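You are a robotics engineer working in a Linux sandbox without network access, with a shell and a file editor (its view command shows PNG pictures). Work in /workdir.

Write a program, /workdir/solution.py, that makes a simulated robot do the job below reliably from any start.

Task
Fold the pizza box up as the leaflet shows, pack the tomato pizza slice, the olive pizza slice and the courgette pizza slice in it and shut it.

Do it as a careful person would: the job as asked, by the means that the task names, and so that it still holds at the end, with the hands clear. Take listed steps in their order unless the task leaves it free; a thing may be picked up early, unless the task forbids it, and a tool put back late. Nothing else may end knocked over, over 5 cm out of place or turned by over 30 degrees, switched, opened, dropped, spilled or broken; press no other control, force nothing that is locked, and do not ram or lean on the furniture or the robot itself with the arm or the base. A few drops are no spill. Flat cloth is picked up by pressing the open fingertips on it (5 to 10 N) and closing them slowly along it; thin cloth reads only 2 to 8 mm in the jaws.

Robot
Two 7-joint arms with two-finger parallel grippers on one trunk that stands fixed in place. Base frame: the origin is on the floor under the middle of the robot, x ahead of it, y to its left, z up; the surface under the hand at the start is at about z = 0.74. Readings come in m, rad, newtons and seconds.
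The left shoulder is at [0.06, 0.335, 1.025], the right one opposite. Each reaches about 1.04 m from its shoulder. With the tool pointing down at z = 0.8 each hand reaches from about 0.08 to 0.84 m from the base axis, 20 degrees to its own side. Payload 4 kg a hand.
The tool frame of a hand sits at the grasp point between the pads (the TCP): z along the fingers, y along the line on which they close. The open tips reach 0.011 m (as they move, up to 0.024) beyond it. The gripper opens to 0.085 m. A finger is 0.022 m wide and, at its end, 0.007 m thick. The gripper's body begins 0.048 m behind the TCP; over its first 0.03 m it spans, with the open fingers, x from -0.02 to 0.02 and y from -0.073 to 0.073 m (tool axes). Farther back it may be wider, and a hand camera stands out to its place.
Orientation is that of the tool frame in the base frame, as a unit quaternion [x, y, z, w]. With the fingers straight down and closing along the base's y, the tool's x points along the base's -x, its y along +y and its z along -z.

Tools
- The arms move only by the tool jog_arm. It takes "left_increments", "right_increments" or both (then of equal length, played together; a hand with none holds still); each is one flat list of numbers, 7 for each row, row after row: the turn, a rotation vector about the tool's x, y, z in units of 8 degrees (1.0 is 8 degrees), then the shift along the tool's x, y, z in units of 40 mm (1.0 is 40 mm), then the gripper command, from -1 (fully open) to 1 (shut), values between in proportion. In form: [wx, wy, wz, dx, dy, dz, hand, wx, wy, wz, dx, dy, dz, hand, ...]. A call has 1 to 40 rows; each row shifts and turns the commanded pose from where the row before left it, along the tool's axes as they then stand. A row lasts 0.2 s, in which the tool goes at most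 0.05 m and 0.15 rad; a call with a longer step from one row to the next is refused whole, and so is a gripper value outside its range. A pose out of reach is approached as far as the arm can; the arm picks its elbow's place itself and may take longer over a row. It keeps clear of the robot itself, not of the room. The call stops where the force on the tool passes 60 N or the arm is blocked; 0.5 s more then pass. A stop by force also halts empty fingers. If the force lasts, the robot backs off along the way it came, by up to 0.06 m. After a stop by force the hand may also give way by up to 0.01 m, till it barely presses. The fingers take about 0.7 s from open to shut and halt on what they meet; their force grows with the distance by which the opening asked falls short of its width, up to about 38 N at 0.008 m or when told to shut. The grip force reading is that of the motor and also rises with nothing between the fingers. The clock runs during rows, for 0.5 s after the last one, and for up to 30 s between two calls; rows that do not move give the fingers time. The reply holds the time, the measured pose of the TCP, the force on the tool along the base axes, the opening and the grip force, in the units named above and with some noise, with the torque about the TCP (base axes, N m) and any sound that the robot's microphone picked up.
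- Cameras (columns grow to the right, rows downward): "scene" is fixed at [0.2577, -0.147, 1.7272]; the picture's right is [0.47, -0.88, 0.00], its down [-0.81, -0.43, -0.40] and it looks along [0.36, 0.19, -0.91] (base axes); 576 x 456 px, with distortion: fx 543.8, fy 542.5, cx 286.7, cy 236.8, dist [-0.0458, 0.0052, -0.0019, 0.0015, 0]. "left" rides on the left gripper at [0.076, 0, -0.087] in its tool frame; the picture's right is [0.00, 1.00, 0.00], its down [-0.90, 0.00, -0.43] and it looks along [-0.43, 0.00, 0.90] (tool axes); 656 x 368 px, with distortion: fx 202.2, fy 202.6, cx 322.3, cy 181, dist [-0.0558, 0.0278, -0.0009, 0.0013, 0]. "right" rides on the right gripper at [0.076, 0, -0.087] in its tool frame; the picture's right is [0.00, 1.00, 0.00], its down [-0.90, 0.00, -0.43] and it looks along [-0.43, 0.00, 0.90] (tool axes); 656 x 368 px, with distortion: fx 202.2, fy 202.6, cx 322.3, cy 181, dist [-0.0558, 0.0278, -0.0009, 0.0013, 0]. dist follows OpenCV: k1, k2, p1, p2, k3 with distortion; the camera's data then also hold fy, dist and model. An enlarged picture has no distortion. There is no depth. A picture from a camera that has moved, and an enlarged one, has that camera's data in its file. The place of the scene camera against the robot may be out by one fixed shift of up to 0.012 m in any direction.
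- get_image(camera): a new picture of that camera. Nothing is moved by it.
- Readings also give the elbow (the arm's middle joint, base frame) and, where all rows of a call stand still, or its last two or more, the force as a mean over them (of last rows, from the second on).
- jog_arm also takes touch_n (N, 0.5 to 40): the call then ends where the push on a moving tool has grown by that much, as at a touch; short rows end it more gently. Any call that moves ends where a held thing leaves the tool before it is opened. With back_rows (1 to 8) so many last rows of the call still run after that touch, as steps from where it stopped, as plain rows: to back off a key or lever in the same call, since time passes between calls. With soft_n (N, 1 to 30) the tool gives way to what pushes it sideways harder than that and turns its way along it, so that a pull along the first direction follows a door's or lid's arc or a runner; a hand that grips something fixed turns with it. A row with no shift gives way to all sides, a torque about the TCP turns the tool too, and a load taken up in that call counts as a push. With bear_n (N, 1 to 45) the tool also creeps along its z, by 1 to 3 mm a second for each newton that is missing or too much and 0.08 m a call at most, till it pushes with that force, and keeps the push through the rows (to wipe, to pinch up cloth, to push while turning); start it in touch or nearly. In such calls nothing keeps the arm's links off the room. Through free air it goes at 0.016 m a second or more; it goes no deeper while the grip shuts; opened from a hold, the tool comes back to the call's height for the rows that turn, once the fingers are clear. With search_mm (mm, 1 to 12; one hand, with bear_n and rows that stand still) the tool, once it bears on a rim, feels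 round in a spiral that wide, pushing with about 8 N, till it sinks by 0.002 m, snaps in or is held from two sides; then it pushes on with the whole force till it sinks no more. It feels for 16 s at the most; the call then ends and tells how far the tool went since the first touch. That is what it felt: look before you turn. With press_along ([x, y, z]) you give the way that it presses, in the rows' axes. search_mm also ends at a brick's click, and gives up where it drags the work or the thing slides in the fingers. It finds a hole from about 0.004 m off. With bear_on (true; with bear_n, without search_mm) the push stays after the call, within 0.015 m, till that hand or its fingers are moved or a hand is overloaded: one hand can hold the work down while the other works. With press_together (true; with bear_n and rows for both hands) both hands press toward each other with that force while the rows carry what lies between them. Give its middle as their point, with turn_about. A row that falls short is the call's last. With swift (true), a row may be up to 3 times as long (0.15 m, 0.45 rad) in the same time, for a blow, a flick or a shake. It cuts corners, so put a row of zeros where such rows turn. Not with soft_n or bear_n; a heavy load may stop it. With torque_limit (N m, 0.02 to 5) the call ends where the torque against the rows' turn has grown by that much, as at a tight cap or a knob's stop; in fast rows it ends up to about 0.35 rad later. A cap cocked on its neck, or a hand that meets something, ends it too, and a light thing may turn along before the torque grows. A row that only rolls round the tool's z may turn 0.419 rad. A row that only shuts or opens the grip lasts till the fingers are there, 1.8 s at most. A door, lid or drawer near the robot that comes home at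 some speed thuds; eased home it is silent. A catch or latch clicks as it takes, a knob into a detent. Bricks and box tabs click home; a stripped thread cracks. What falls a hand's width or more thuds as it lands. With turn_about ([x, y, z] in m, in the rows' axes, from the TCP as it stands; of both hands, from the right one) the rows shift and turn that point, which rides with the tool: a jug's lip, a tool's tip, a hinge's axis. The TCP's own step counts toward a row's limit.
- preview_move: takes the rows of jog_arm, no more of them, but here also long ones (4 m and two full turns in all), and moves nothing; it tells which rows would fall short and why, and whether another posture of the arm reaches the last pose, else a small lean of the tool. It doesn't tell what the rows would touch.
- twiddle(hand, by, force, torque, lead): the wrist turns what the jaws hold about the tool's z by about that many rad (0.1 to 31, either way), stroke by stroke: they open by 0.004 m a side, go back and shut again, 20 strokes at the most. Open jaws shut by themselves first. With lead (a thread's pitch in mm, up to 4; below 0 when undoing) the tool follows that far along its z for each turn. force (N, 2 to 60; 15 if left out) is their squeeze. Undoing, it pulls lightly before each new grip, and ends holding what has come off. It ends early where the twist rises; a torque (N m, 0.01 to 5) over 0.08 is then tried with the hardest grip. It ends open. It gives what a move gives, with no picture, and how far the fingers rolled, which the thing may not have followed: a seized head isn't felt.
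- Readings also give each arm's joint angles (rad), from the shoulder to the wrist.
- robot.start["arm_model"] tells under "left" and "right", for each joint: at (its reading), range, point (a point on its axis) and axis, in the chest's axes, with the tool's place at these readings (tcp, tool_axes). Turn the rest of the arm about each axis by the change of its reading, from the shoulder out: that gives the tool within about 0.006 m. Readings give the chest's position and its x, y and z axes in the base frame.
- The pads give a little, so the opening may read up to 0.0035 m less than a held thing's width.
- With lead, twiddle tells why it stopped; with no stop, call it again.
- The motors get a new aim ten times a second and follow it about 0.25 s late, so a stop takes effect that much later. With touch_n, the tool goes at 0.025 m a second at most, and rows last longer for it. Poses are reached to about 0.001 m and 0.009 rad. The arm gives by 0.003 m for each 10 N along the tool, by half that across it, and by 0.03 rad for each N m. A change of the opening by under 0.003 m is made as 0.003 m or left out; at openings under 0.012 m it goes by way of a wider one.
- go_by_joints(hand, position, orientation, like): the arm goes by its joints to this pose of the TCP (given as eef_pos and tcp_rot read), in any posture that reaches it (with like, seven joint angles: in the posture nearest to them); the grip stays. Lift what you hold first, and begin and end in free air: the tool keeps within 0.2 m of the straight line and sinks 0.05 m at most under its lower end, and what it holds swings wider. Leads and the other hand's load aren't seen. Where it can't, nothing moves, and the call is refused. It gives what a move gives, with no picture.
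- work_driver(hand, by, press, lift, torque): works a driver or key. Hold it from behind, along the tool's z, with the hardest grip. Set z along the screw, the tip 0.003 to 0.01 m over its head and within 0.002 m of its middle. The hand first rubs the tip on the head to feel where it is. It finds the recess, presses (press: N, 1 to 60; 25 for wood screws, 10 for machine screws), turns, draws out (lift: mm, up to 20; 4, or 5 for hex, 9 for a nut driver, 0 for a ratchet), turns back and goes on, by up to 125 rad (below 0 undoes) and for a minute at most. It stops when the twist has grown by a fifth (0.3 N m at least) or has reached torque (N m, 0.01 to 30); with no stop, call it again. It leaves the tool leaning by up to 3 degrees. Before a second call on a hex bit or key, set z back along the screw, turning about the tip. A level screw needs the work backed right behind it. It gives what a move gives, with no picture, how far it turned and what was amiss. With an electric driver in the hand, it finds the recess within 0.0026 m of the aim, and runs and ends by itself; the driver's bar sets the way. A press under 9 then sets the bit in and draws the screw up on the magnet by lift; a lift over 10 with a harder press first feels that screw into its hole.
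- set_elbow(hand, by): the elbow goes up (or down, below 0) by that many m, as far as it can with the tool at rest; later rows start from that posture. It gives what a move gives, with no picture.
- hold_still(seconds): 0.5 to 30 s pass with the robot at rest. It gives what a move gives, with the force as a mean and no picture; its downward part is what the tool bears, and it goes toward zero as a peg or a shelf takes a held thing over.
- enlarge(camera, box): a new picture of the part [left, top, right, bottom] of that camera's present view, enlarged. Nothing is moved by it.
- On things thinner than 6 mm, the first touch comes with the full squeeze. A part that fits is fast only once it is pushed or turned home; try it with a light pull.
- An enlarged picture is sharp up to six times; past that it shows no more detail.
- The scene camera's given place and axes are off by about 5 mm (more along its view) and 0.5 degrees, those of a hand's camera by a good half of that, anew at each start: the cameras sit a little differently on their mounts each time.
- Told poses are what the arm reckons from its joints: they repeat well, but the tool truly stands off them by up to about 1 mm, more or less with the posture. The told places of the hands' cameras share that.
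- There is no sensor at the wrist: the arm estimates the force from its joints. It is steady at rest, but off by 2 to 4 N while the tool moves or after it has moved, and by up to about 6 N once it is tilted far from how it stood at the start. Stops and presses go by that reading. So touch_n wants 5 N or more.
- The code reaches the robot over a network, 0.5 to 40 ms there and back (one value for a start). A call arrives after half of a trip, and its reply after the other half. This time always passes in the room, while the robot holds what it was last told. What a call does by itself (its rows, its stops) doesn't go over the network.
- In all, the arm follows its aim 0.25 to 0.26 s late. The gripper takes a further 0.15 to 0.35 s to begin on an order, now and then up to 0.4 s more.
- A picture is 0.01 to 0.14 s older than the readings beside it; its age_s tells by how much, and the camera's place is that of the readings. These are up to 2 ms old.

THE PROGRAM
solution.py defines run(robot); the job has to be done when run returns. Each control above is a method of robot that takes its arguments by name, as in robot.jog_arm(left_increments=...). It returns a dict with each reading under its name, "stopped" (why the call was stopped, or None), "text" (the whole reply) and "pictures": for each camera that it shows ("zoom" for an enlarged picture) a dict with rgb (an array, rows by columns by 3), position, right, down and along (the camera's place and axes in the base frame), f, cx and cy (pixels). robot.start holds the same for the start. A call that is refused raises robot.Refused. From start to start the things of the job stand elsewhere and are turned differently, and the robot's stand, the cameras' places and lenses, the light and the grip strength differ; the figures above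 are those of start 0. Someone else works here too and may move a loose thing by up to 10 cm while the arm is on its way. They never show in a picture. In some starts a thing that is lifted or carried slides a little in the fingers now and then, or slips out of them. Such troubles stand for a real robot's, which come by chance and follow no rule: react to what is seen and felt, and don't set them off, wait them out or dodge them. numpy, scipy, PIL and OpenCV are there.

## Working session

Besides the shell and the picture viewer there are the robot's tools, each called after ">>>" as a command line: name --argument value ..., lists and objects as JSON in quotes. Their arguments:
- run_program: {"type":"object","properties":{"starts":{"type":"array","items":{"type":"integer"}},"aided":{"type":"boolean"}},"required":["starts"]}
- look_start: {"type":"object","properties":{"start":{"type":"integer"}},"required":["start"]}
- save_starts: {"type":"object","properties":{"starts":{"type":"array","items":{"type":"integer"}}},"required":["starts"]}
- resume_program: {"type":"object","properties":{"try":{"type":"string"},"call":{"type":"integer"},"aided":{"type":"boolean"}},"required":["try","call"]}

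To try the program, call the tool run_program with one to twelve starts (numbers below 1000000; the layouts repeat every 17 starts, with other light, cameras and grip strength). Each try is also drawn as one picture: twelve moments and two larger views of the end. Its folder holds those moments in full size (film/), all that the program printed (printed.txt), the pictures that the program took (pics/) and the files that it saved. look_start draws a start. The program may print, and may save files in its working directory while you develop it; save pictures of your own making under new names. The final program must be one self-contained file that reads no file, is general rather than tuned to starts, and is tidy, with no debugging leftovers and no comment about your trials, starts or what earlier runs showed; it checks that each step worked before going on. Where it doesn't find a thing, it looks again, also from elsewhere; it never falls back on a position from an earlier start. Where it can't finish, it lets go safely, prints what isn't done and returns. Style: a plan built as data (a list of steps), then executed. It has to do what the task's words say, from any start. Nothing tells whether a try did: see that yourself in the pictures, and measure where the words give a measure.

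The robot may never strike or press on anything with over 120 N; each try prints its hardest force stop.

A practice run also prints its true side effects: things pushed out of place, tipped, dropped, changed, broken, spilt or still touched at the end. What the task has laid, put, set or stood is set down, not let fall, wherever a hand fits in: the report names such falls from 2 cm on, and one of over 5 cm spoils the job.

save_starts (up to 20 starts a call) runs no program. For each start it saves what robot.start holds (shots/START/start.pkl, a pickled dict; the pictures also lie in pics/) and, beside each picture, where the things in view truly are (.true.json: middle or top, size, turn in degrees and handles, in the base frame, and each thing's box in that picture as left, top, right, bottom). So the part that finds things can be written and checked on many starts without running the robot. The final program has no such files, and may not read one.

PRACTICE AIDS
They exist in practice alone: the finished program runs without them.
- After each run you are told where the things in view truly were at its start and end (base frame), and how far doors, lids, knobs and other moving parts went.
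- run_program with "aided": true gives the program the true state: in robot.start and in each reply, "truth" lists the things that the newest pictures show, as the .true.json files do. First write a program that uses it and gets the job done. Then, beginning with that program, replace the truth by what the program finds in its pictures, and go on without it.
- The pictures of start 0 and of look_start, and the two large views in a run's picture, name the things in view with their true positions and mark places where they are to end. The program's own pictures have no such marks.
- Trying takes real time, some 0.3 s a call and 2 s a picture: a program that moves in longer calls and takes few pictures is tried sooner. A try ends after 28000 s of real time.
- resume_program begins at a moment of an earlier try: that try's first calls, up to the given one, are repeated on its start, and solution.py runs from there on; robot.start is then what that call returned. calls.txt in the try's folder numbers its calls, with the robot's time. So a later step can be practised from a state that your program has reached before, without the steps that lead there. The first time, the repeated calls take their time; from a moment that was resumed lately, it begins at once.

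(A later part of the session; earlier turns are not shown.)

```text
truly, at the start (base frame, m): pizza box middle [0.617, 0.17, 0.741], turned -30.0 degrees; tomato pizza slice middle [0.596, -0.093, 0.762], turned -169.0 degrees; pizza box inside top [0.618, 0.172, 0.743], turned -30.0 degrees; olive pizza slice middle [0.607, -0.17, 0.762], turned -175.0 degrees; courgette pizza slice middle [0.617, -0.247, 0.762], turned -176.0 degrees; pizza board middle [0.607, -0.17, 0.746], turned -172.0 degrees; pizza box left front ear middle [0.462, 0.135, 0.741], turned to -0.0 degrees (shut 90.0, open 0.0); pizza box left side middle [0.515, 0.228, 0.741], turned to 0.0 degrees (shut 90.0, open 0.0); pizza box front wall middle [0.564, 0.077, 0.741], turned to -0.0 degrees (shut 90.0, open 0.0); pizza box wall top middle [0.55, 0.052, 0.741], turned to -0.0 degrees (shut 90.0, open 0.0); pizza box inner wall middle [0.536, 0.027, 0.741], turned to -0.0 degrees (shut 90.0, open 0.0); pizza box left back ear middle [0.568, 0.321, 0.741], turned to 0.0 degrees (shut 90.0, open 0.0); pizza box back wall middle [0.67, 0.263, 0.741], turned to -0.0 degrees (shut 90.0, open 0.0); pizza box right front ear middle [0.666, 0.019, 0.741], turned to -0.0 degrees (shut 90.0, open 0.0); pizza box right side middle [0.719, 0.112, 0.741], turned to 0.0 degrees (shut 90.0, open 0.0)
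truly, at the end (base frame, m): pizza box wall top middle [0.558, 0.073, 0.792], turned to 92.2 degrees (shut 90.0, open 0.0); pizza box back wall middle [0.557, 0.235, 0.767], turned to 87.6 degrees (shut 90.0, open 0.0); pizza box lid middle [0.558, 0.159, 0.792], turned to 93.1 degrees (shut 90.0, open 0.0); pizza box front wall middle [0.558, 0.07, 0.767], turned to 89.5 degrees (shut 90.0, open 0.0); pizza box inner wall middle [0.558, 0.077, 0.767], turned to 87.0 degrees (shut 90.0, open 0.0); pizza box lid flap middle [0.558, 0.082, 0.77], turned to 86.6 degrees (shut 90.0, open 0.0); pizza box left lid wing middle [0.472, 0.155, 0.772], turned to 94.2 degrees (shut 90.0, open 0.0); pizza box right lid wing middle [0.644, 0.156, 0.772], turned to 92.6 degrees (shut 90.0, open 0.0); pizza board middle [0.607, -0.17, 0.746], turned -172.0 degrees; pizza box right side middle [0.649, 0.152, 0.767], turned to 91.2 degrees (shut 90.0, open 0.0); pizza box left side middle [0.466, 0.151, 0.767], turned to 90.4 degrees (shut 90.0, open 0.0); box leaflet middle [0.948, 0.108, 0.873], turned -93.0 degrees
truly, parts that move: pizza box left front ear turns from 90 (shut) to 0 (open) degrees: -0 at the start, -73.2 to 167.3 on the way, 89.6 at the end; pizza box left side turns from 90 (shut) to 0 (open) degrees: 0 at the start, 0 to 159.2 on the way, 90.4 at the end; pizza box front wall turns from 90 (shut) to 0 (open) degrees: -0 at the start, -0 to 90.7 on the way, 89.5 at the end; pizza box wall top turns from 90 (shut) to 0 (open) degrees: -0 at the start, -0 to 93.6 on the way, 92.2 at the end; pizza box inner wall turns from 90 (shut) to 0 (open) degrees: -0 at the start, -0 to 137.3 on the way, 87 at the end; pizza box left back ear turns from 90 (shut) to 0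 (open) degrees: 0 at the start, -73.2 to 171.5 on the way, 89.5 at the end; pizza box back wall turns from 90 (shut) to 0 (open) degrees: -0 at the start, -0.1 to 90.5 on the way, 87.6 at the end; pizza box right front ear turns from 90 (shut) to 0 (open) degrees: -0 at the start, -71.5 to 168 on the way, 89.6 at the end

start 2046: the program ran to its end; ended at 726 s after 375 calls; force stops 0; side effects: none; picture: runs/082_start2046/film.png
truly, at the start (base frame, m): pizza box middle [0.602, 0.168, 0.741], turned 11.0 degrees; tomato pizza slice middle [0.692, -0.204, 0.762], turned 63.0 degrees; pizza box inside top [0.602, 0.17, 0.743], turned 11.0 degrees; olive pizza slice middle [0.625, -0.165, 0.762], turned 57.0 degrees; courgette pizza slice middle [0.557, -0.125, 0.762], turned 56.0 degrees; pizza box left side middle [0.487, 0.145, 0.741], turned to 0.0 degrees (shut 90.0, open 0.0); pizza box left back ear middle [0.467, 0.25, 0.741], turned to 0.0 degrees (shut 90.0, open 0.0); pizza box back wall middle [0.581, 0.274, 0.741], turned to -0.0 degrees (shut 90.0, open 0.0); pizza box left front ear middle [0.509, 0.04, 0.741], turned to -0.0 degrees (shut 90.0, open 0.0); pizza box front wall middle [0.623, 0.063, 0.741], turned to -0.0 degrees (shut 90.0, open 0.0); pizza box left lid wing middle [0.456, 0.356, 0.741], turned to 0.0 degrees (shut 90.0, open 0.0); pizza box wall top middle [0.629, 0.035, 0.741], turned to -0.0 degrees (shut 90.0, open 0.0); pizza box lid middle [0.561, 0.374, 0.741], turned to 0.0 degrees (shut 90.0, open 0.0); pizza box right side middle [0.717, 0.191, 0.741], turned to 0.0 degrees (shut 90.0, open 0.0); pizza board middle [0.625, -0.165, 0.746], turned 60.0 degrees; pizza box inner wall middle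 [0.635, 0.007, 0.741], turned to -0.0 degrees (shut 90.0, open 0.0)
truly, at the end (base frame, m): pizza box wall top middle [0.56, 0.073, 0.792], turned to 93.1 degrees (shut 90.0, open 0.0); pizza box back wall middle [0.559, 0.235, 0.767], turned to 87.5 degrees (shut 90.0, open 0.0); pizza box lid middle [0.559, 0.159, 0.793], turned to 92.3 degrees (shut 90.0, open 0.0); pizza box front wall middle [0.56, 0.07, 0.767], turned to 89.5 degrees (shut 90.0, open 0.0); pizza box lid flap middle [0.56, 0.082, 0.772], turned to 87.3 degrees (shut 90.0, open 0.0); pizza box inner wall middle [0.56, 0.077, 0.767], turned to 86.1 degrees (shut 90.0, open 0.0); pizza box left lid wing middle [0.473, 0.155, 0.773], turned to 92.4 degrees (shut 90.0, open 0.0); pizza box right lid wing middle [0.646, 0.157, 0.773], turned to 91.7 degrees (shut 90.0, open 0.0); pizza board middle [0.625, -0.165, 0.746], turned 60.0 degrees; pizza box left side middle [0.468, 0.151, 0.767], turned to 89.9 degrees (shut 90.0, open 0.0); pizza box right side middle [0.651, 0.153, 0.767], turned to 90.6 degrees (shut 90.0, open 0.0); box leaflet middle [0.91, 0.2, 0.873], turned -81.0 degrees
truly, parts that move: pizza box left side turns from 90 (shut) to 0 (open) degrees: 0 at the start, 0 to 158.3 on the way, 89.9 at the end; pizza box left back ear turns from 90 (shut) to 0 (open) degrees: 0 at the start, -70.2 to 171.6 on the way, 89.5 at the end; pizza box back wall turns from 90 (shut) to 0 (open) degrees: -0 at the start, -0.2 to 90.5 on the way, 87.5 at the end; pizza box left front ear turns from 90 (shut) to 0 (open) degrees: -0 at the start, -70.2 to 168.1 on the way, 89.6 at the end; pizza box front wall turns from 90 (shut) to 0 (open) degrees: -0 at the start, -0 to 90.7 on the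 way, 89.5 at the end; pizza box left lid wing turns from 90 (shut) to 0 (open) degrees: 0 at the start, 0 to 157.1 on the way, 92.4 at the end; pizza box wall top turns from 90 (shut) to 0 (open) degrees: -0 at the start, -0 to 95 on the way, 93.1 at the end; pizza box lid turns from 90 (shut) to 0 (open) degrees: 0 at the start, 0 to 92.3 on the way, 92.3 at the end

start 2047: the program ran to its end; ended at 719 s after 372 calls; force stops 0; side effects: none; picture: runs/082_start2047/film.png
truly, at the start (base frame, m): pizza box middle [0.505, 0.241, 0.741], turned -1.0 degrees; tomato pizza slice middle [0.504, -0.109, 0.762], turned -121.0 degrees; pizza box inside top [0.505, 0.243, 0.743], turned -1.0 degrees; olive pizza slice middle [0.569, -0.153, 0.762], turned -127.0 degrees; courgette pizza slice middle [0.633, -0.197, 0.762], turned -128.0 degrees; pizza box left side middle [0.388, 0.243, 0.741], turned to 0.0 degrees (shut 90.0, open 0.0); pizza box front wall middle [0.504, 0.134, 0.741], turned to -0.0 degrees (shut 90.0, open 0.0); pizza box back wall middle [0.506, 0.349, 0.741], turned to -0.0 degrees (shut 90.0, open 0.0); pizza box right side middle [0.622, 0.24, 0.741], turned to 0.0 degrees (shut 90.0, open 0.0); pizza box wall top middle [0.504, 0.105, 0.741], turned to -0.0 degrees (shut 90.0, open 0.0); pizza board middle [0.569, -0.153, 0.746], turned -124.0 degrees; pizza box left front ear middle [0.387, 0.135, 0.741], turned to -0.0 degrees (shut 90.0, open 0.0); pizza box left back ear middle [0.389, 0.349, 0.741], turned to 0.0 degrees (shut 90.0, open 0.0); pizza box inner wall middle [0.503, 0.077, 0.741], turned to -0.0 degrees (shut 90.0, open 0.0); pizza box right front ear middle [0.621, 0.132, 0.741], turned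 to -0.0 degrees (shut 90.0, open 0.0); pizza box right back ear middle [0.623, 0.347, 0.741], turned to 0.0 degrees (shut 90.0, open 0.0)
truly, at the end (base frame, m): pizza box wall top middle [0.516, 0.074, 0.792], turned to 92.3 degrees (shut 90.0, open 0.0); pizza box back wall middle [0.515, 0.235, 0.767], turned to 87.6 degrees (shut 90.0, open 0.0); pizza box lid middle [0.515, 0.159, 0.791], turned to 93.5 degrees (shut 90.0, open 0.0); pizza box front wall middle [0.516, 0.07, 0.767], turned to 89.5 degrees (shut 90.0, open 0.0); pizza box inner wall middle [0.516, 0.078, 0.767], turned to 86.9 degrees (shut 90.0, open 0.0); pizza box lid flap middle [0.516, 0.082, 0.768], turned to 86.2 degrees (shut 90.0, open 0.0); pizza board middle [0.569, -0.153, 0.746], turned -124.0 degrees; pizza box right lid wing middle [0.601, 0.157, 0.771], turned to 93.3 degrees (shut 90.0, open 0.0); pizza box left lid wing middle [0.43, 0.156, 0.771], turned to 93.3 degrees (shut 90.0, open 0.0); pizza box right side middle [0.607, 0.153, 0.767], turned to 90.3 degrees (shut 90.0, open 0.0); pizza box left side middle [0.424, 0.152, 0.767], turned to 89.9 degrees (shut 90.0, open 0.0); box leaflet middle [0.82, 0.27, 0.873], turned -85.0 degrees
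truly, parts that move: pizza box left side turns from 90 (shut) to 0 (open) degrees: 0 at the start, 0 to 158.6 on the way, 89.9 at the end; pizza box front wall turns from 90 (shut) to 0 (open) degrees: -0 at the start, -0 to 90.7 on the way, 89.5 at the end; pizza box back wall turns from 90 (shut) to 0 (open) degrees: -0 at the start, -0.3 to 90.5 on the way, 87.6 at the end; pizza box right side turns from 90 (shut) to 0 (open) degrees: 0 at the start, 0 to 158.1 on the way, 90.3 at the end; pizza box wall top turns from 90 (shut) to 0 (open) degrees: -0 at the start, -0 to 93.8 on the way, 92.3 at the end; pizza box left front ear turns from 90 (shut) to 0 (open) degrees: -0 at the start, -71.3 to 168.6 on the way, 89.6 at the end; pizza box left back ear turns from 90 (shut) to 0 (open) degrees: 0 at the start, -71.2 to 172 on the way, 89.5 at the end; pizza box inner wall turns from 90 (shut) to 0 (open) degrees: -0 at the start, -0 to 136.1 on the way, 86.9 at the end

start 2048: the program ran to its end; ended at 725 s after 372 calls; force stops 0; side effects: none; picture: runs/082_start2048/film.png
truly, at the start (base frame, m): pizza box middle [0.538, 0.25, 0.741], turned -5.0 degrees; tomato pizza slice middle [0.646, -0.226, 0.762], turned 50.0 degrees; pizza box inside top [0.538, 0.252, 0.743], turned -5.0 degrees; olive pizza slice middle [0.589, -0.173, 0.762], turned 44.0 degrees; courgette pizza slice middle [0.532, -0.12, 0.762], turned 44.0 degrees; pizza board middle [0.589, -0.173, 0.746], turned 47.0 degrees; pizza box left side middle [0.421, 0.261, 0.741], turned to 0.0 degrees (shut 90.0, open 0.0); pizza box left back ear middle [0.431, 0.367, 0.741], turned to 0.0 degrees (shut 90.0, open 0.0); pizza box back wall middle [0.548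, 0.357, 0.741], turned to -0.0 degrees (shut 90.0, open 0.0); pizza box left front ear middle [0.412, 0.154, 0.741], turned to -0.0 degrees (shut 90.0, open 0.0); pizza box front wall middle [0.528, 0.143, 0.741], turned to -0.0 degrees (shut 90.0, open 0.0); pizza box inner wall middle [0.523, 0.086, 0.741], turned to -0.0 degrees (shut 90.0, open 0.0); pizza box wall top middle [0.526, 0.115, 0.741], turned to -0.0 degrees (shut 90.0, open 0.0); pizza box left lid wing middle [0.451, 0.472, 0.741], turned to 0.0 degrees (shut 90.0, open 0.0); pizza box right side middle [0.655, 0.239, 0.741], turned to 0.0 degrees (shut 90.0, open 0.0); pizza box lid middle [0.557, 0.459, 0.741], turned to 0.0 degrees (shut 90.0, open 0.0)
truly, at the end (base frame, m): pizza box wall top middle [0.538, 0.079, 0.792], turned to 93.0 degrees (shut 90.0, open 0.0); pizza box back wall middle [0.537, 0.24, 0.767], turned to 87.4 degrees (shut 90.0, open 0.0); pizza box lid middle [0.537, 0.165, 0.794], turned to 91.6 degrees (shut 90.0, open 0.0); pizza box front wall middle [0.538, 0.076, 0.767], turned to 89.5 degrees (shut 90.0, open 0.0); pizza box lid flap middle [0.538, 0.087, 0.774], turned to 87.9 degrees (shut 90.0, open 0.0); pizza box inner wall middle [0.538, 0.083, 0.767], turned to 86.2 degrees (shut 90.0, open 0.0); pizza box right lid wing middle [0.624, 0.162, 0.774], turned to 90.1 degrees (shut 90.0, open 0.0); pizza box left lid wing middle [0.451, 0.161, 0.774], turned to 91.9 degrees (shut 90.0, open 0.0); pizza box right side middle [0.629, 0.158, 0.767], turned to 90.3 degrees (shut 90.0, open 0.0); pizza box left side middle [0.446, 0.157, 0.767], turned to 90.0 degrees (shut 90.0, open 0.0); pizza board middle [0.589, -0.173, 0.746], turned 47.0 degrees; box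 leaflet middle [0.827, 0.259, 0.873], turned -89.0 degrees
truly, parts that move: pizza box left side turns from 90 (shut) to 0 (open) degrees: 0 at the start, 0 to 157.7 on the way, 90 at the end; pizza box left back ear turns from 90 (shut) to 0 (open) degrees: 0 at the start, -68.3 to 171.9 on the way, 89.5 at the end; pizza box back wall turns from 90 (shut) to 0 (open) degrees: -0 at the start, -0.2 to 90.5 on the way, 87.4 at the end; pizza box left front ear turns from 90 (shut) to 0 (open) degrees: -0 at the start, -68.3 to 168.7 on the way, 89.6 at the end; pizza box front wall turns from 90 (shut) to 0 (open) degrees: -0 at the start, -0 to 90.7 on the way, 89.5 at the end; pizza box inner wall turns from 90 (shut) to 0 (open) degrees: -0 at the start, -0 to 135.6 on the way, 86.2 at the end; pizza box wall top turns from 90 (shut) to 0 (open) degrees: -0 at the start, -0 to 95 on the way, 93 at the end; pizza box left lid wing turns from 90 (shut) to 0 (open) degrees: 0 at the start, 0 to 155.9 on the way, 91.9 at the end

start 2049: the program ran to its end; ended at 738 s after 372 calls; force stops 0; side effects: none; picture: runs/082_start2049/film.png
truly, at the start (base frame, m): pizza box middle [0.557, 0.192, 0.741], turned -17.0 degrees; tomato pizza slice middle [0.415, -0.247, 0.762], turned -28.0 degrees; pizza box inside top [0.557, 0.193, 0.743], turned -17.0 degrees; olive pizza slice middle [0.455, -0.18, 0.762], turned -34.0 degrees; courgette pizza slice middle [0.495, -0.113, 0.762], turned -34.0 degrees; pizza board middle [0.455, -0.18, 0.746], turned -31.0 degrees; pizza box left front ear middle [0.414, 0.122, 0.741], turned to -0.0 degrees (shut 90.0, open 0.0); pizza box left side middle [0.444, 0.225, 0.741], turned to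 0.0 degrees (shut 90.0, open 0.0); pizza box front wall middle [0.526, 0.089, 0.741], turned to -0.0 degrees (shut 90.0, open 0.0); pizza box wall top middle [0.518, 0.061, 0.741], turned to -0.0 degrees (shut 90.0, open 0.0); pizza box inner wall middle [0.51, 0.034, 0.741], turned to -0.0 degrees (shut 90.0, open 0.0); pizza box left back ear middle [0.475, 0.327, 0.741], turned to 0.0 degrees (shut 90.0, open 0.0); pizza box back wall middle [0.587, 0.295, 0.741], turned to -0.0 degrees (shut 90.0, open 0.0); pizza box right front ear middle [0.638, 0.055, 0.741], turned to -0.0 degrees (shut 90.0, open 0.0); pizza box right side middle [0.669, 0.158, 0.741], turned to 0.0 degrees (shut 90.0, open 0.0); pizza box right back ear middle [0.699, 0.261, 0.741], turned to 0.0 degrees (shut 90.0, open 0.0)
truly, at the end (base frame, m): pizza box wall top middle [0.536, 0.074, 0.792], turned to 93.1 degrees (shut 90.0, open 0.0); pizza box back wall middle [0.539, 0.236, 0.767], turned to 87.5 degrees (shut 90.0, open 0.0); pizza box lid middle [0.538, 0.16, 0.792], turned to 92.7 degrees (shut 90.0, open 0.0); pizza box front wall middle [0.536, 0.071, 0.767], turned to 89.5 degrees (shut 90.0, open 0.0); pizza box inner wall middle [0.537, 0.078, 0.767], turned to 86.1 degrees (shut 90.0, open 0.0); pizza box lid flap middle [0.537, 0.083, 0.771], turned to 87.0 degrees (shut 90.0, open 0.0); pizza box right lid wing middle [0.624, 0.155, 0.773], turned to 92.0 degrees (shut 90.0, open 0.0); pizza box left lid wing middle [0.452, 0.158, 0.773], turned to 91.9 degrees (shut 90.0, open 0.0); pizza box right side middle [0.629, 0.151, 0.767], turned to 90.5 degrees (shut 90.0, open 0.0); pizza box left side middle [0.446, 0.155, 0.767], turned to 89.8 degrees (shut 90.0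, open 0.0); pizza board middle [0.455, -0.18, 0.746], turned -31.0 degrees; box leaflet middle [0.826, 0.122, 0.873], turned -96.0 degrees
truly, parts that move: pizza box left front ear turns from 90 (shut) to 0 (open) degrees: -0 at the start, -71.8 to 169.1 on the way, 89.6 at the end; pizza box left side turns from 90 (shut) to 0 (open) degrees: 0 at the start, 0 to 158.8 on the way, 89.8 at the end; pizza box front wall turns from 90 (shut) to 0 (open) degrees: -0 at the start, -0 to 90.7 on the way, 89.5 at the end; pizza box wall top turns from 90 (shut) to 0 (open) degrees: -0 at the start, -0 to 95 on the way, 93.1 at the end; pizza box inner wall turns from 90 (shut) to 0 (open) degrees: -0 at the start, -0 to 135.3 on the way, 86.1 at the end; pizza box left back ear turns from 90 (shut) to 0 (open) degrees: 0 at the start, -71.8 to 170.8 on the way, 89.5 at the end; pizza box back wall turns from 90 (shut) to 0 (open) degrees: -0 at the start, -0.4 to 90.5 on the way, 87.5 at the end; pizza box right front ear turns from 90 (shut) to 0 (open) degrees: -0 at the start, -70.1 to 166.1 on the way, 89.6 at the end

start 2050: the program ran to its end; ended at 727 s after 360 calls; force stops 0; side effects: none; picture: runs/082_start2050/film.png
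truly, at the start (base frame, m): pizza box middle [0.489, 0.09, 0.741], turned -1.0 degrees; tomato pizza slice middle [0.499, -0.333, 0.762], turned -82.0 degrees; pizza box inside top [0.489, 0.092, 0.743], turned -1.0 degrees; olive pizza slice middle [0.576, -0.326, 0.762], turned -88.0 degrees; courgette pizza slice middle [0.654, -0.32, 0.762], turned -89.0 degrees; pizza box left front ear middle [0.37, -0.015, 0.741], turned to -0.0 degrees (shut 90.0, open 0.0); pizza box left side middle [0.372, 0.093, 0.741], turned to 0.0 degrees (shut 90.0, open 0.0); pizza board middle [0.576, -0.326, 0.746], turned -85.0 degrees; pizza box front wall middle [0.487, -0.017, 0.741], turned to -0.0 degrees (shut 90.0, open 0.0); pizza box wall top middle [0.486, -0.046, 0.741], turned to -0.0 degrees (shut 90.0, open 0.0); pizza box inner wall middle [0.485, -0.075, 0.741], turned to -0.0 degrees (shut 90.0, open 0.0); pizza box left back ear middle [0.375, 0.199, 0.741], turned to 0.0 degrees (shut 90.0, open 0.0); pizza box back wall middle [0.492, 0.197, 0.741], turned to -0.0 degrees (shut 90.0, open 0.0); pizza box right front ear middle [0.604, -0.02, 0.741], turned to -0.0 degrees (shut 90.0, open 0.0); pizza box right side middle [0.606, 0.087, 0.741], turned to 0.0 degrees (shut 90.0, open 0.0); pizza box left lid wing middle [0.387, 0.305, 0.741], turned to 0.0 degrees (shut 90.0, open 0.0)
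truly, at the end (base frame, m): pizza box wall top middle [0.51, 0.075, 0.792], turned to 90.7 degrees (shut 90.0, open 0.0); pizza box back wall middle [0.51, 0.236, 0.767], turned to 87.6 degrees (shut 90.0, open 0.0); pizza box lid middle [0.51, 0.161, 0.791], turned to 93.2 degrees (shut 90.0, open 0.0); pizza box front wall middle [0.51, 0.072, 0.767], turned to 89.4 degrees (shut 90.0, open 0.0); pizza box inner wall middle [0.51, 0.079, 0.767], turned to 88.5 degrees (shut 90.0, open 0.0); pizza box lid flap middle [0.51, 0.083, 0.769], turned to 86.5 degrees (shut 90.0, open 0.0); pizza box left lid wing middle [0.424, 0.158, 0.772], turned to 94.1 degrees (shut 90.0, open 0.0); pizza box right lid wing middle [0.596, 0.157, 0.772], turned to 92.2 degrees (shut 90.0, open 0.0); pizza box right side middle [0.601, 0.153, 0.767], turned to 90.2 degrees (shut 90.0, open 0.0); pizza box left side middle [0.418, 0.154, 0.767], turned to 89.7 degrees (shut 90.0, open 0.0); box leaflet middle [0.798, 0.1, 0.873], turned -91.0 degrees; pizza board middle [0.576, -0.326, 0.746], turned -85.0 degrees
truly, parts that move: pizza box left front ear turns from 90 (shut) to 0 (open) degrees: -0 at the start, -71.2 to 166.4 on the way, 89.6 at the end; pizza box left side turns from 90 (shut) to 0 (open) degrees: 0 at the start, 0 to 158.6 on the way, 89.7 at the end; pizza box front wall turns from 90 (shut) to 0 (open) degrees: -0 at the start, -0 to 90.7 on the way, 89.4 at the end; pizza box wall top turns from 90 (shut) to 0 (open) degrees: -0 at the start, -0 to 92.4 on the way, 90.7 at the end; pizza box inner wall turns from 90 (shut) to 0 (open) degrees: -0 at the start, -0 to 135.2 on the way, 88.5 at the end; pizza box left back ear turns from 90 (shut) to 0 (open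) degrees: 0 at the start, -71.2 to 170 on the way, 89.5 at the end; pizza box back wall turns from 90 (shut) to 0 (open) degrees: -0 at the start, -0.2 to 90.5 on the way, 87.6 at the end; pizza box right front ear turns from 90 (shut) to 0 (open) degrees: -0 at the start, -68 to 169.9 on the way, 89.6 at the end

start 2051: the program ran to its end; ended at 727 s after 372 calls; force stops 0; side effects: none; picture: runs/082_start2051/film.png
truly, at the start (base frame, m): pizza box middle [0.589, 0.226, 0.741], turned 0.0 degrees; tomato pizza slice middle [0.524, -0.095, 0.762], turned -154.0 degrees; pizza box inside top [0.589, 0.227, 0.743], turned 0.0 degrees; olive pizza slice middle [0.555, -0.167, 0.762], turned -160.0 degrees; courgette pizza slice middle [0.585, -0.239, 0.762], turned -160.0 degrees; pizza box left side middle [0.472, 0.225, 0.741], turned to 0.0 degrees (shut 90.0, open 0.0); pizza box left back ear middle [0.472, 0.332, 0.741], turned to 0.0 degrees (shut 90.0, open 0.0); pizza board middle [0.555, -0.167, 0.746], turned -157.0 degrees; pizza box back wall middle [0.589, 0.333, 0.741], turned to -0.0 degrees (shut 90.0, open 0.0); pizza box left front ear middle [0.473, 0.118, 0.741], turned to -0.0 degrees (shut 90.0, open 0.0); pizza box left lid wing middle [0.482, 0.438, 0.741], turned to 0.0 degrees (shut 90.0, open 0.0); pizza box front wall middle [0.59, 0.118, 0.741], turned to -0.0 degrees (shut 90.0, open 0.0); pizza box lid middle [0.588, 0.435, 0.741], turned to 0.0 degrees (shut 90.0, open 0.0); pizza box wall top middle [0.59, 0.089, 0.741], turned to -0.0 degrees (shut 90.0, open 0.0); pizza box right side middle [0.706, 0.226, 0.741], turned to 0.0 degrees (shut 90.0, open 0.0); pizza box inner wall middle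 [0.59, 0.061, 0.741], turned to -0.0 degrees (shut 90.0, open 0.0)
truly, at the end (base frame, m): pizza box middle [0.516, 0.152, 0.741], turned 0.0 degrees; pizza box wall top middle [0.517, 0.073, 0.792], turned to 93.1 degrees (shut 90.0, open 0.0); pizza box back wall middle [0.516, 0.235, 0.767], turned to 87.5 degrees (shut 90.0, open 0.0); pizza box lid middle [0.516, 0.159, 0.792], turned to 92.5 degrees (shut 90.0, open 0.0); pizza box front wall middle [0.517, 0.07, 0.767], turned to 89.5 degrees (shut 90.0, open 0.0); pizza box lid flap middle [0.517, 0.082, 0.771], turned to 87.1 degrees (shut 90.0, open 0.0); pizza box inner wall middle [0.517, 0.077, 0.767], turned to 86.1 degrees (shut 90.0, open 0.0); pizza box left lid wing middle [0.431, 0.155, 0.773], turned to 93.8 degrees (shut 90.0, open 0.0); pizza box right lid wing middle [0.603, 0.156, 0.773], turned to 92.2 degrees (shut 90.0, open 0.0); pizza board middle [0.555, -0.167, 0.746], turned -157.0 degrees; pizza box right side middle [0.608, 0.153, 0.767], turned to 90.5 degrees (shut 90.0, open 0.0); pizza box left side middle [0.425, 0.151, 0.767], turned to 89.7 degrees (shut 90.0, open 0.0); box leaflet middle [0.877, 0.151, 0.873], turned -106.0 degrees
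truly, parts that move: pizza box left side turns from 90 (shut) to 0 (open) degrees: 0 at the start, 0 to 159.2 on the way, 89.7 at the end; pizza box left back ear turns from 90 (shut) to 0 (open) degrees: 0 at the start, -73.2 to 170.4 on the way, 89.4 at the end; pizza box back wall turns from 90 (shut) to 0 (open) degrees: -0 at the start, -0.2 to 90.5 on the way, 87.5 at the end; pizza box left front ear turns from 90 (shut) to 0 (open) degrees: -0 at the start, -73.2 to 169.4 on the way, 89.6 at the end; pizza box left lid wing turns from 90 (shut) to 0 (open) degrees: 0 at the start, 0 to 158.9 on the way, 93.8 at the end; pizza box front wall turns from 90 (shut) to 0 (open) degrees: -0 at the start, -0 to 90.6 on the way, 89.5 at the end; pizza box lid turns from 90 (shut) to 0 (open) degrees: 0 at the start, 0 to 92.5 on the way, 92.5 at the end; pizza box wall top turns from 90 (shut) to 0 (open) degrees: -0 at the start, -0 to 95 on the way, 93.1 at the end

start 2052: the program ran to its end; ended at 761 s after 385 calls; force stops 0; side effects: pizza courgette broken; picture: runs/082_start2052/film.png
truly, at the start (base frame, m): pizza box middle [0.636, 0.193, 0.741], turned 19.0 degrees; tomato pizza slice middle [0.658, -0.135, 0.762], turned -179.0 degrees; pizza box inside top [0.635, 0.195, 0.743], turned 19.0 degrees; olive pizza slice middle [0.655, -0.213, 0.762], turned 175.0 degrees; courgette pizza slice middle [0.653, -0.291, 0.762], turned 175.0 degrees; pizza box left side middle [0.525, 0.155, 0.741], turned to 0.0 degrees (shut 90.0, open 0.0); pizza box left back ear middle [0.49, 0.256, 0.741], turned to 0.0 degrees (shut 90.0, open 0.0); pizza board middle [0.655, -0.213, 0.746], turned 178.0 degrees; pizza box left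 front ear middle [0.56, 0.053, 0.741], turned to -0.0 degrees (shut 90.0, open 0.0); pizza box left lid wing middle [0.465, 0.359, 0.741], turned to 0.0 degrees (shut 90.0, open 0.0); pizza box back wall middle [0.601, 0.294, 0.741], turned to -0.0 degrees (shut 90.0, open 0.0); pizza box front wall middle [0.671, 0.092, 0.741], turned to -0.0 degrees (shut 90.0, open 0.0); pizza box wall top middle [0.68, 0.064, 0.741], turned to -0.0 degrees (shut 90.0, open 0.0); pizza box lid middle [0.567, 0.391, 0.741], turned to 0.0 degrees (shut 90.0, open 0.0); pizza box inner wall middle [0.69, 0.037, 0.741], turned to -0.0 degrees (shut 90.0, open 0.0); pizza box right side middle [0.746, 0.231, 0.741], turned to 0.0 degrees (shut 90.0, open 0.0)
truly, at the end (base frame, m): pizza box middle [0.563, 0.149, 0.741], turned 1.0 degrees; pizza box wall top middle [0.564, 0.071, 0.792], turned to 92.6 degrees (shut 90.0, open 0.0); pizza box back wall middle [0.561, 0.232, 0.767], turned to 87.6 degrees (shut 90.0, open 0.0); pizza box lid middle [0.562, 0.156, 0.792], turned to 93.0 degrees (shut 90.0, open 0.0); pizza box front wall middle [0.564, 0.067, 0.767], turned to 89.5 degrees (shut 90.0, open 0.0); pizza box inner wall middle [0.564, 0.074, 0.767], turned to 86.6 degrees (shut 90.0, open 0.0); pizza box lid flap middle [0.564, 0.079, 0.77], turned to 86.7 degrees (shut 90.0, open 0.0); pizza box left lid wing middle [0.477, 0.152, 0.772], turned to 93.8 degrees (shut 90.0, open 0.0); pizza box right lid wing middle [0.649, 0.155, 0.772], turned to 91.9 degrees (shut 90.0, open 0.0); pizza box left side middle [0.471, 0.148, 0.767], turned to 90.1 degrees (shut 90.0, open 0.0); pizza box right side middle [0.654, 0.151, 0.767], turned to 90.7 degrees (shut 90.0, open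 0.0); pizza board middle [0.655, -0.213, 0.746], turned 178.0 degrees; box leaflet middle [0.927, 0.072, 0.873], turned -82.0 degrees
truly, parts that move: pizza box left side turns from 90 (shut) to 0 (open) degrees: 0 at the start, 0 to 159.6 on the way, 90.1 at the end; pizza box left back ear turns from 90 (shut) to 0 (open) degrees: 0 at the start, -74.3 to 172 on the way, 89.5 at the end; pizza box left front ear turns from 90 (shut) to 0 (open) degrees: -0 at the start, -74.3 to 168.6 on the way, 89.6 at the end; pizza box left lid wing turns from 90 (shut) to 0 (open) degrees: 0 at the start, 0 to 159.2 on the way, 93.8 at the end; pizza box back wall turns from 90 (shut) to 0 (open) degrees: -0 at the start, -0.2 to 90.5 on the way, 87.6 at the end; pizza box front wall turns from 90 (shut) to 0 (open) degrees: -0 at the start, -0 to 90.7 on the way, 89.5 at the end; pizza box wall top turns from 90 (shut) to 0 (open) degrees: -0 at the start, -0 to 95 on the way, 92.6 at the end; pizza box lid turns from 90 (shut) to 0 (open) degrees: 0 at the start, 0 to 93 on the way, 93 at the end

start 2053: the program ran to its end; ended at 712 s after 361 calls; force stops 0; side effects: none; picture: runs/082_start2053/film.png
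truly, at the start (base frame, m): pizza box middle [0.511, 0.176, 0.741], turned 13.0 degrees; tomato pizza slice middle [0.655, -0.15, 0.762], turned 139.0 degrees; pizza box inside top [0.511, 0.177, 0.743], turned 13.0 degrees; olive pizza slice middle [0.601, -0.206, 0.762], turned 133.0 degrees; courgette pizza slice middle [0.547, -0.263, 0.762], turned 133.0 degrees; pizza box left side middle [0.397, 0.149, 0.741], turned to 0.0 degrees (shut 90.0, open 0.0); pizza board middle [0.601, -0.206, 0.746], turned 136.0 degrees; pizza box left front ear middle [0.422, 0.044, 0.741], turned to -0.0 degrees (shut 90.0, open 0.0); pizza box front wall middle [0.535, 0.071, 0.741], turned to -0.0 degrees (shut 90.0, open 0.0); pizza box wall top middle [0.542, 0.043, 0.741], turned to -0.0 degrees (shut 90.0, open 0.0); pizza box left back ear middle [0.373, 0.253, 0.741], turned to 0.0 degrees (shut 90.0, open 0.0); pizza box inner wall middle [0.549, 0.015, 0.741], turned to -0.0 degrees (shut 90.0, open 0.0); pizza box back wall middle [0.487, 0.28, 0.741], turned to -0.0 degrees (shut 90.0, open 0.0); pizza box right side middle [0.625, 0.202, 0.741], turned to 0.0 degrees (shut 90.0, open 0.0); pizza box right front ear middle [0.649, 0.098, 0.741], turned to -0.0 degrees (shut 90.0, open 0.0); pizza box right back ear middle [0.601, 0.306, 0.741], turned to 0.0 degrees (shut 90.0, open 0.0)
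truly, at the end (base frame, m): pizza box wall top middle [0.522, 0.091, 0.792], turned to 92.3 degrees (shut 90.0, open 0.0); pizza box back wall middle [0.516, 0.252, 0.767], turned to 87.6 degrees (shut 90.0, open 0.0); pizza box lid middle [0.519, 0.176, 0.792], turned to 93.0 degrees (shut 90.0, open 0.0); pizza box front wall middle [0.522, 0.087, 0.767], turned to 89.5 degrees (shut 90.0, open 0.0); pizza box inner wall middle [0.522, 0.095, 0.767], turned to 86.9 degrees (shut 90.0, open 0.0); pizza box lid flap middle [0.521, 0.099, 0.77], turned to 86.7 degrees (shut 90.0, open 0.0); pizza box right lid wing middle [0.604, 0.176, 0.772], turned to 93.9 degrees (shut 90.0, open 0.0); pizza box left lid wing middle [0.433, 0.17, 0.772], turned to 93.1 degrees (shut 90.0, open 0.0); pizza box right side middle [0.61, 0.172, 0.767], turned to 91.1 degrees (shut 90.0, open 0.0); pizza box left side middle [0.427, 0.166, 0.767], turned to 89.9 degrees (shut 90.0, open 0.0); pizza board middle [0.601, -0.206, 0.746], turned 136.0 degrees; box leaflet middle [0.83, 0.184, 0.873], turned -100.0 degrees
truly, parts that move: pizza box left side turns from 90 (shut) to 0 (open) degrees: 0 at the start, 0 to 158.6 on the way, 89.9 at the end; pizza box left front ear turns from 90 (shut) to 0 (open) degrees: -0 at the start, -71.2 to 167.4 on the way, 89.6 at the end; pizza box front wall turns from 90 (shut) to 0 (open) degrees: -0 at the start, -0 to 90.7 on the way, 89.5 at the end; pizza box wall top turns from 90 (shut) to 0 (open) degrees: -0 at the start, -0 to 93.9 on the way, 92.3 at the end; pizza box left back ear turns from 90 (shut) to 0 (open) degrees: 0 at the start, -71.2 to 171.4 on the way, 89.5 at the end; pizza box inner wall turns from 90 (shut) to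 0 (open) degrees: -0 at the start, -0 to 136.4 on the way, 86.9 at the end; pizza box back wall turns from 90 (shut) to 0 (open) degrees: -0 at the start, -0.2 to 90.5 on the way, 87.6 at the end; pizza box right side turns from 90 (shut) to 0 (open) degrees: 0 at the start, 0 to 158.3 on the way, 91.1 at the end
```

```bash
cd /workdir; for d in runs/082_*; do echo "$d: $(cat $d/printed.txt | tr '\n' '|')"; done; ls runs/082_start2052 runs/082_start2052/pics | head -30; sed -n '300,385p' runs/082_start2052/calls.txt | cut -c1-220
```

```text
runs/082_start2042: 
runs/082_start2043: 
runs/082_start2044: 
runs/082_start2045: 
runs/082_start2046: 
runs/082_start2047: 
runs/082_start2048: 
runs/082_start2049: 
runs/082_start2050: 
runs/082_start2051: 
runs/082_start2052: 
runs/082_start2053: 
runs/082_start2052:
calls.txt
film
film.png
pics
printed.txt
solution.py

runs/082_start2052/pics:
000_left.json
000_left.png
000_right.json
000_right.png
000_scene.json
000_scene.png
001_left.json
001_left.png
002_right.json
002_right.png
003_scene.json
003_scene.png
007_left.json
007_left.png
008_right.json
008_right.png
012_left.json
012_left.png
013_right.json
013_right.png
014_left.json
300 626.5 s get_image
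301 628.0 s jog_arm
302 628.0 s get_image
303 629.0 s jog_arm
304 630.9 s jog_arm
305 632.2 s jog_arm
306 633.8 s hold_still
307 634.8 s hold_still
308 635.9 s hold_still
309 636.9 s hold_still
310 637.9 s hold_still
311 638.0 s get_image
312 639.3 s jog_arm
313 639.4 s get_image
314 643.1 s jog_arm
315 643.2 s get_image
316 644.4 s jog_arm
317 646.5 s jog_arm
318 647.8 s jog_arm
319 647.9 s get_image
320 649.7 s jog_arm
321 649.7 s get_image
322 650.7 s jog_arm
323 652.0 s jog_arm
324 653.5 s jog_arm
325 654.9 s jog_arm
326 654.9 s get_image
327 655.0 s get_image
328 657.0 s go_by_joints
329 658.6 s jog_arm
330 660.3 s jog_arm
331 662.0 s jog_arm
332 664.8 s jog_arm
333 665.8 s hold_still
334 667.2 s jog_arm
335 668.9 s jog_arm
336 669.0 s get_image
337 669.0 s get_image
338 676.9 s go_by_joints
339 677.0 s get_image
340 678.4 s jog_arm
341 678.5 s get_image
342 679.4 s jog_arm
343 681.4 s jog_arm
344 683.4 s jog_arm
345 685.0 s hold_still
346 686.0 s hold_still
347 687.0 s hold_still
348 688.1 s hold_still
349 689.1 s hold_still
350 689.2 s get_image
351 690.5 s jog_arm
352 690.6 s get_image
353 694.3 s jog_arm
354 694.4 s get_image
355 695.5 s jog_arm
356 697.8 s jog_arm
357 699.2 s jog_arm
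358 699.2 s get_image
359 701.0 s jog_arm
360 702.3 s jog_arm
361 703.9 s jog_arm
362 705.3 s jog_arm
363 705.4 s get_image
364 705.4 s get_image
365 713.4 s go_by_joints
366 714.9 s jog_arm
367 718.9 s go_by_joints
368 718.9 s get_image
369 719.0 s get_image
370 721.7 s jog_arm
371 726.2 s jog_arm
372 729.7 s jog_arm
373 734.3 s jog_arm
374 735.8 s jog_arm
375 739.4 s jog_arm
376 742.3 s jog_arm
377 744.1 s jog_arm
378 745.4 s jog_arm
379 747.8 s jog_arm
380 750.1 s jog_arm
381 757.6 s hold_still
382 759.4 s jog_arm
383 760.9 s jog_arm
384 760.9 s get_image
385 761.0 s get_image
```

View /workdir/runs/082_start2052/film.png

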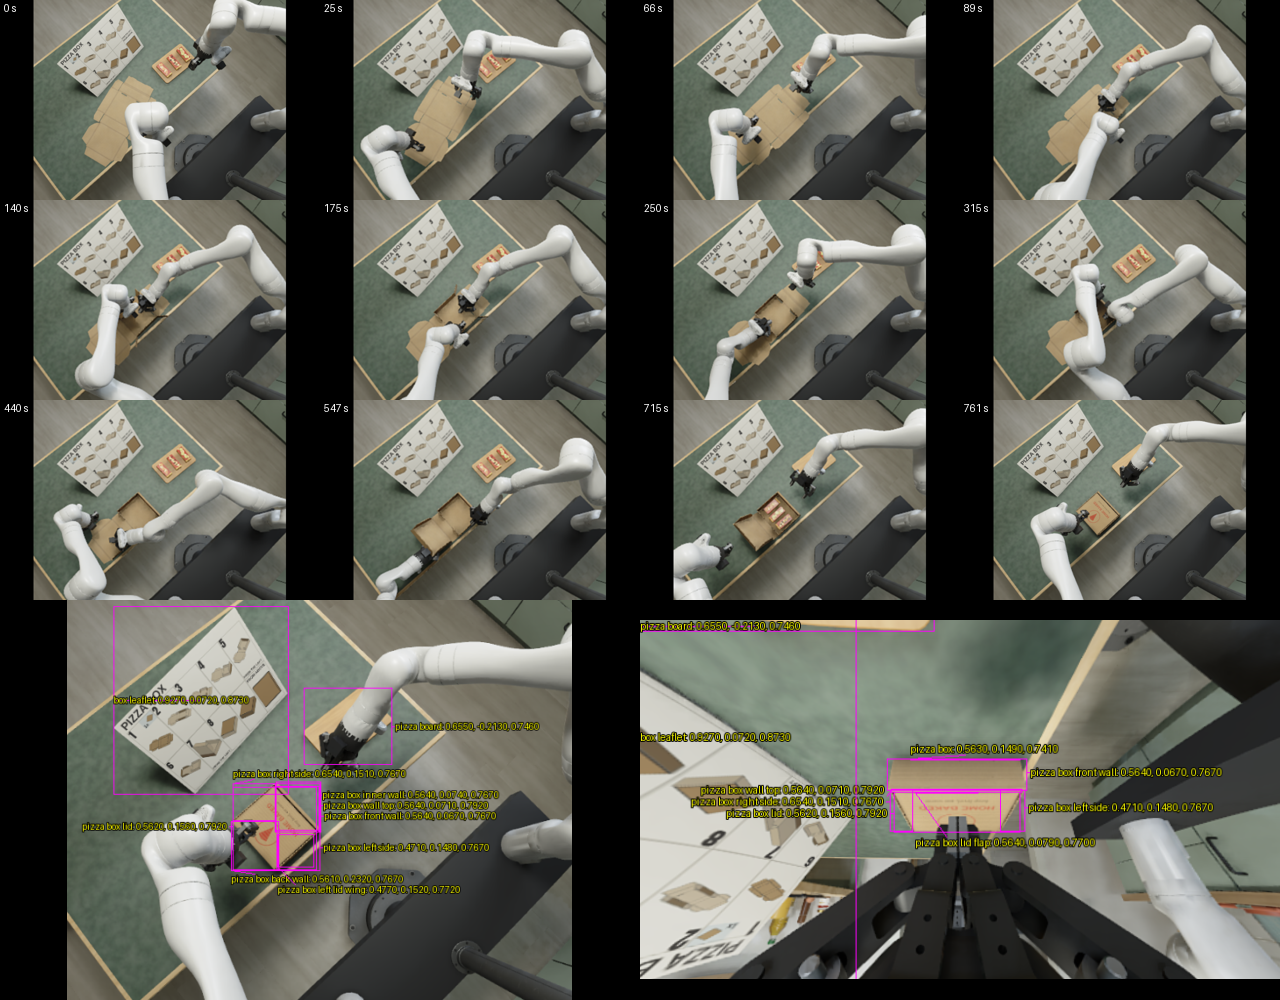

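```bash
cd /workdir; ls runs/082_start2052/pics/*.png | tail -24 | tr '\n' ' '; cat runs/082_start2052/pics/$(ls runs/082_start2052/pics | grep json | tail -8 | head -1); python3 - <<'EOF'
import glob,cv2,numpy as np
F=[f for f in sorted(glob.glob('runs/082_start2052/pics/*right.png'))][-10:-1]
T=[]
for f in F:
    im=cv2.imread(f)[20:330,170:480]; im=cv2.resize(im,None,fx=1.4,fy=1.4,interpolation=cv2.INTER_CUBIC); cv2.putText(im,f[-13:-4],(5,20),0,.6,(255,255,0),2); T.append(im)
cv2.imwrite('/tmp/a.png',np.vstack([np.hstack(T[i:i+3]) for i in (0,3,6)]))
EOF
```

```text
runs/082_start2052/pics/343_right.png runs/082_start2052/pics/345_right.png runs/082_start2052/pics/347_right.png runs/082_start2052/pics/356_right.png runs/082_start2052/pics/358_right.png runs/082_start2052/pics/361_right.png runs/082_start2052/pics/365_right.png runs/082_start2052/pics/367_right.png runs/082_start2052/pics/372_left.png runs/082_start2052/pics/373_right.png runs/082_start2052/pics/382_left.png runs/082_start2052/pics/383_right.png runs/082_start2052/pics/385_right.png runs/082_start2052/pics/388_right.png runs/082_start2052/pics/397_right.png runs/082_start2052/pics/399_right.png runs/082_start2052/pics/401_right.png runs/082_start2052/pics/405_right.png runs/082_start2052/pics/410_left.png runs/082_start2052/pics/411_right.png runs/082_start2052/pics/416_left.png runs/082_start2052/pics/417_right.png runs/082_start2052/pics/433_left.png runs/082_start2052/pics/434_right.png {"position": [0.5687, 0.0424, 0.9056], "right": [0.9994, 0.0353, -0.0005], "down": [0.0341, -0.9621, 0.2707], "along": [0.0091, -0.2705, -0.9627], "f": 202.2, "cx": 322.3, "cy": 181.0, "fy": 202.6, "dist": [-0.0558, 0.0278, -0.0009, 0.0013, 0], "model": "radial", "age_s": 0.03}
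```

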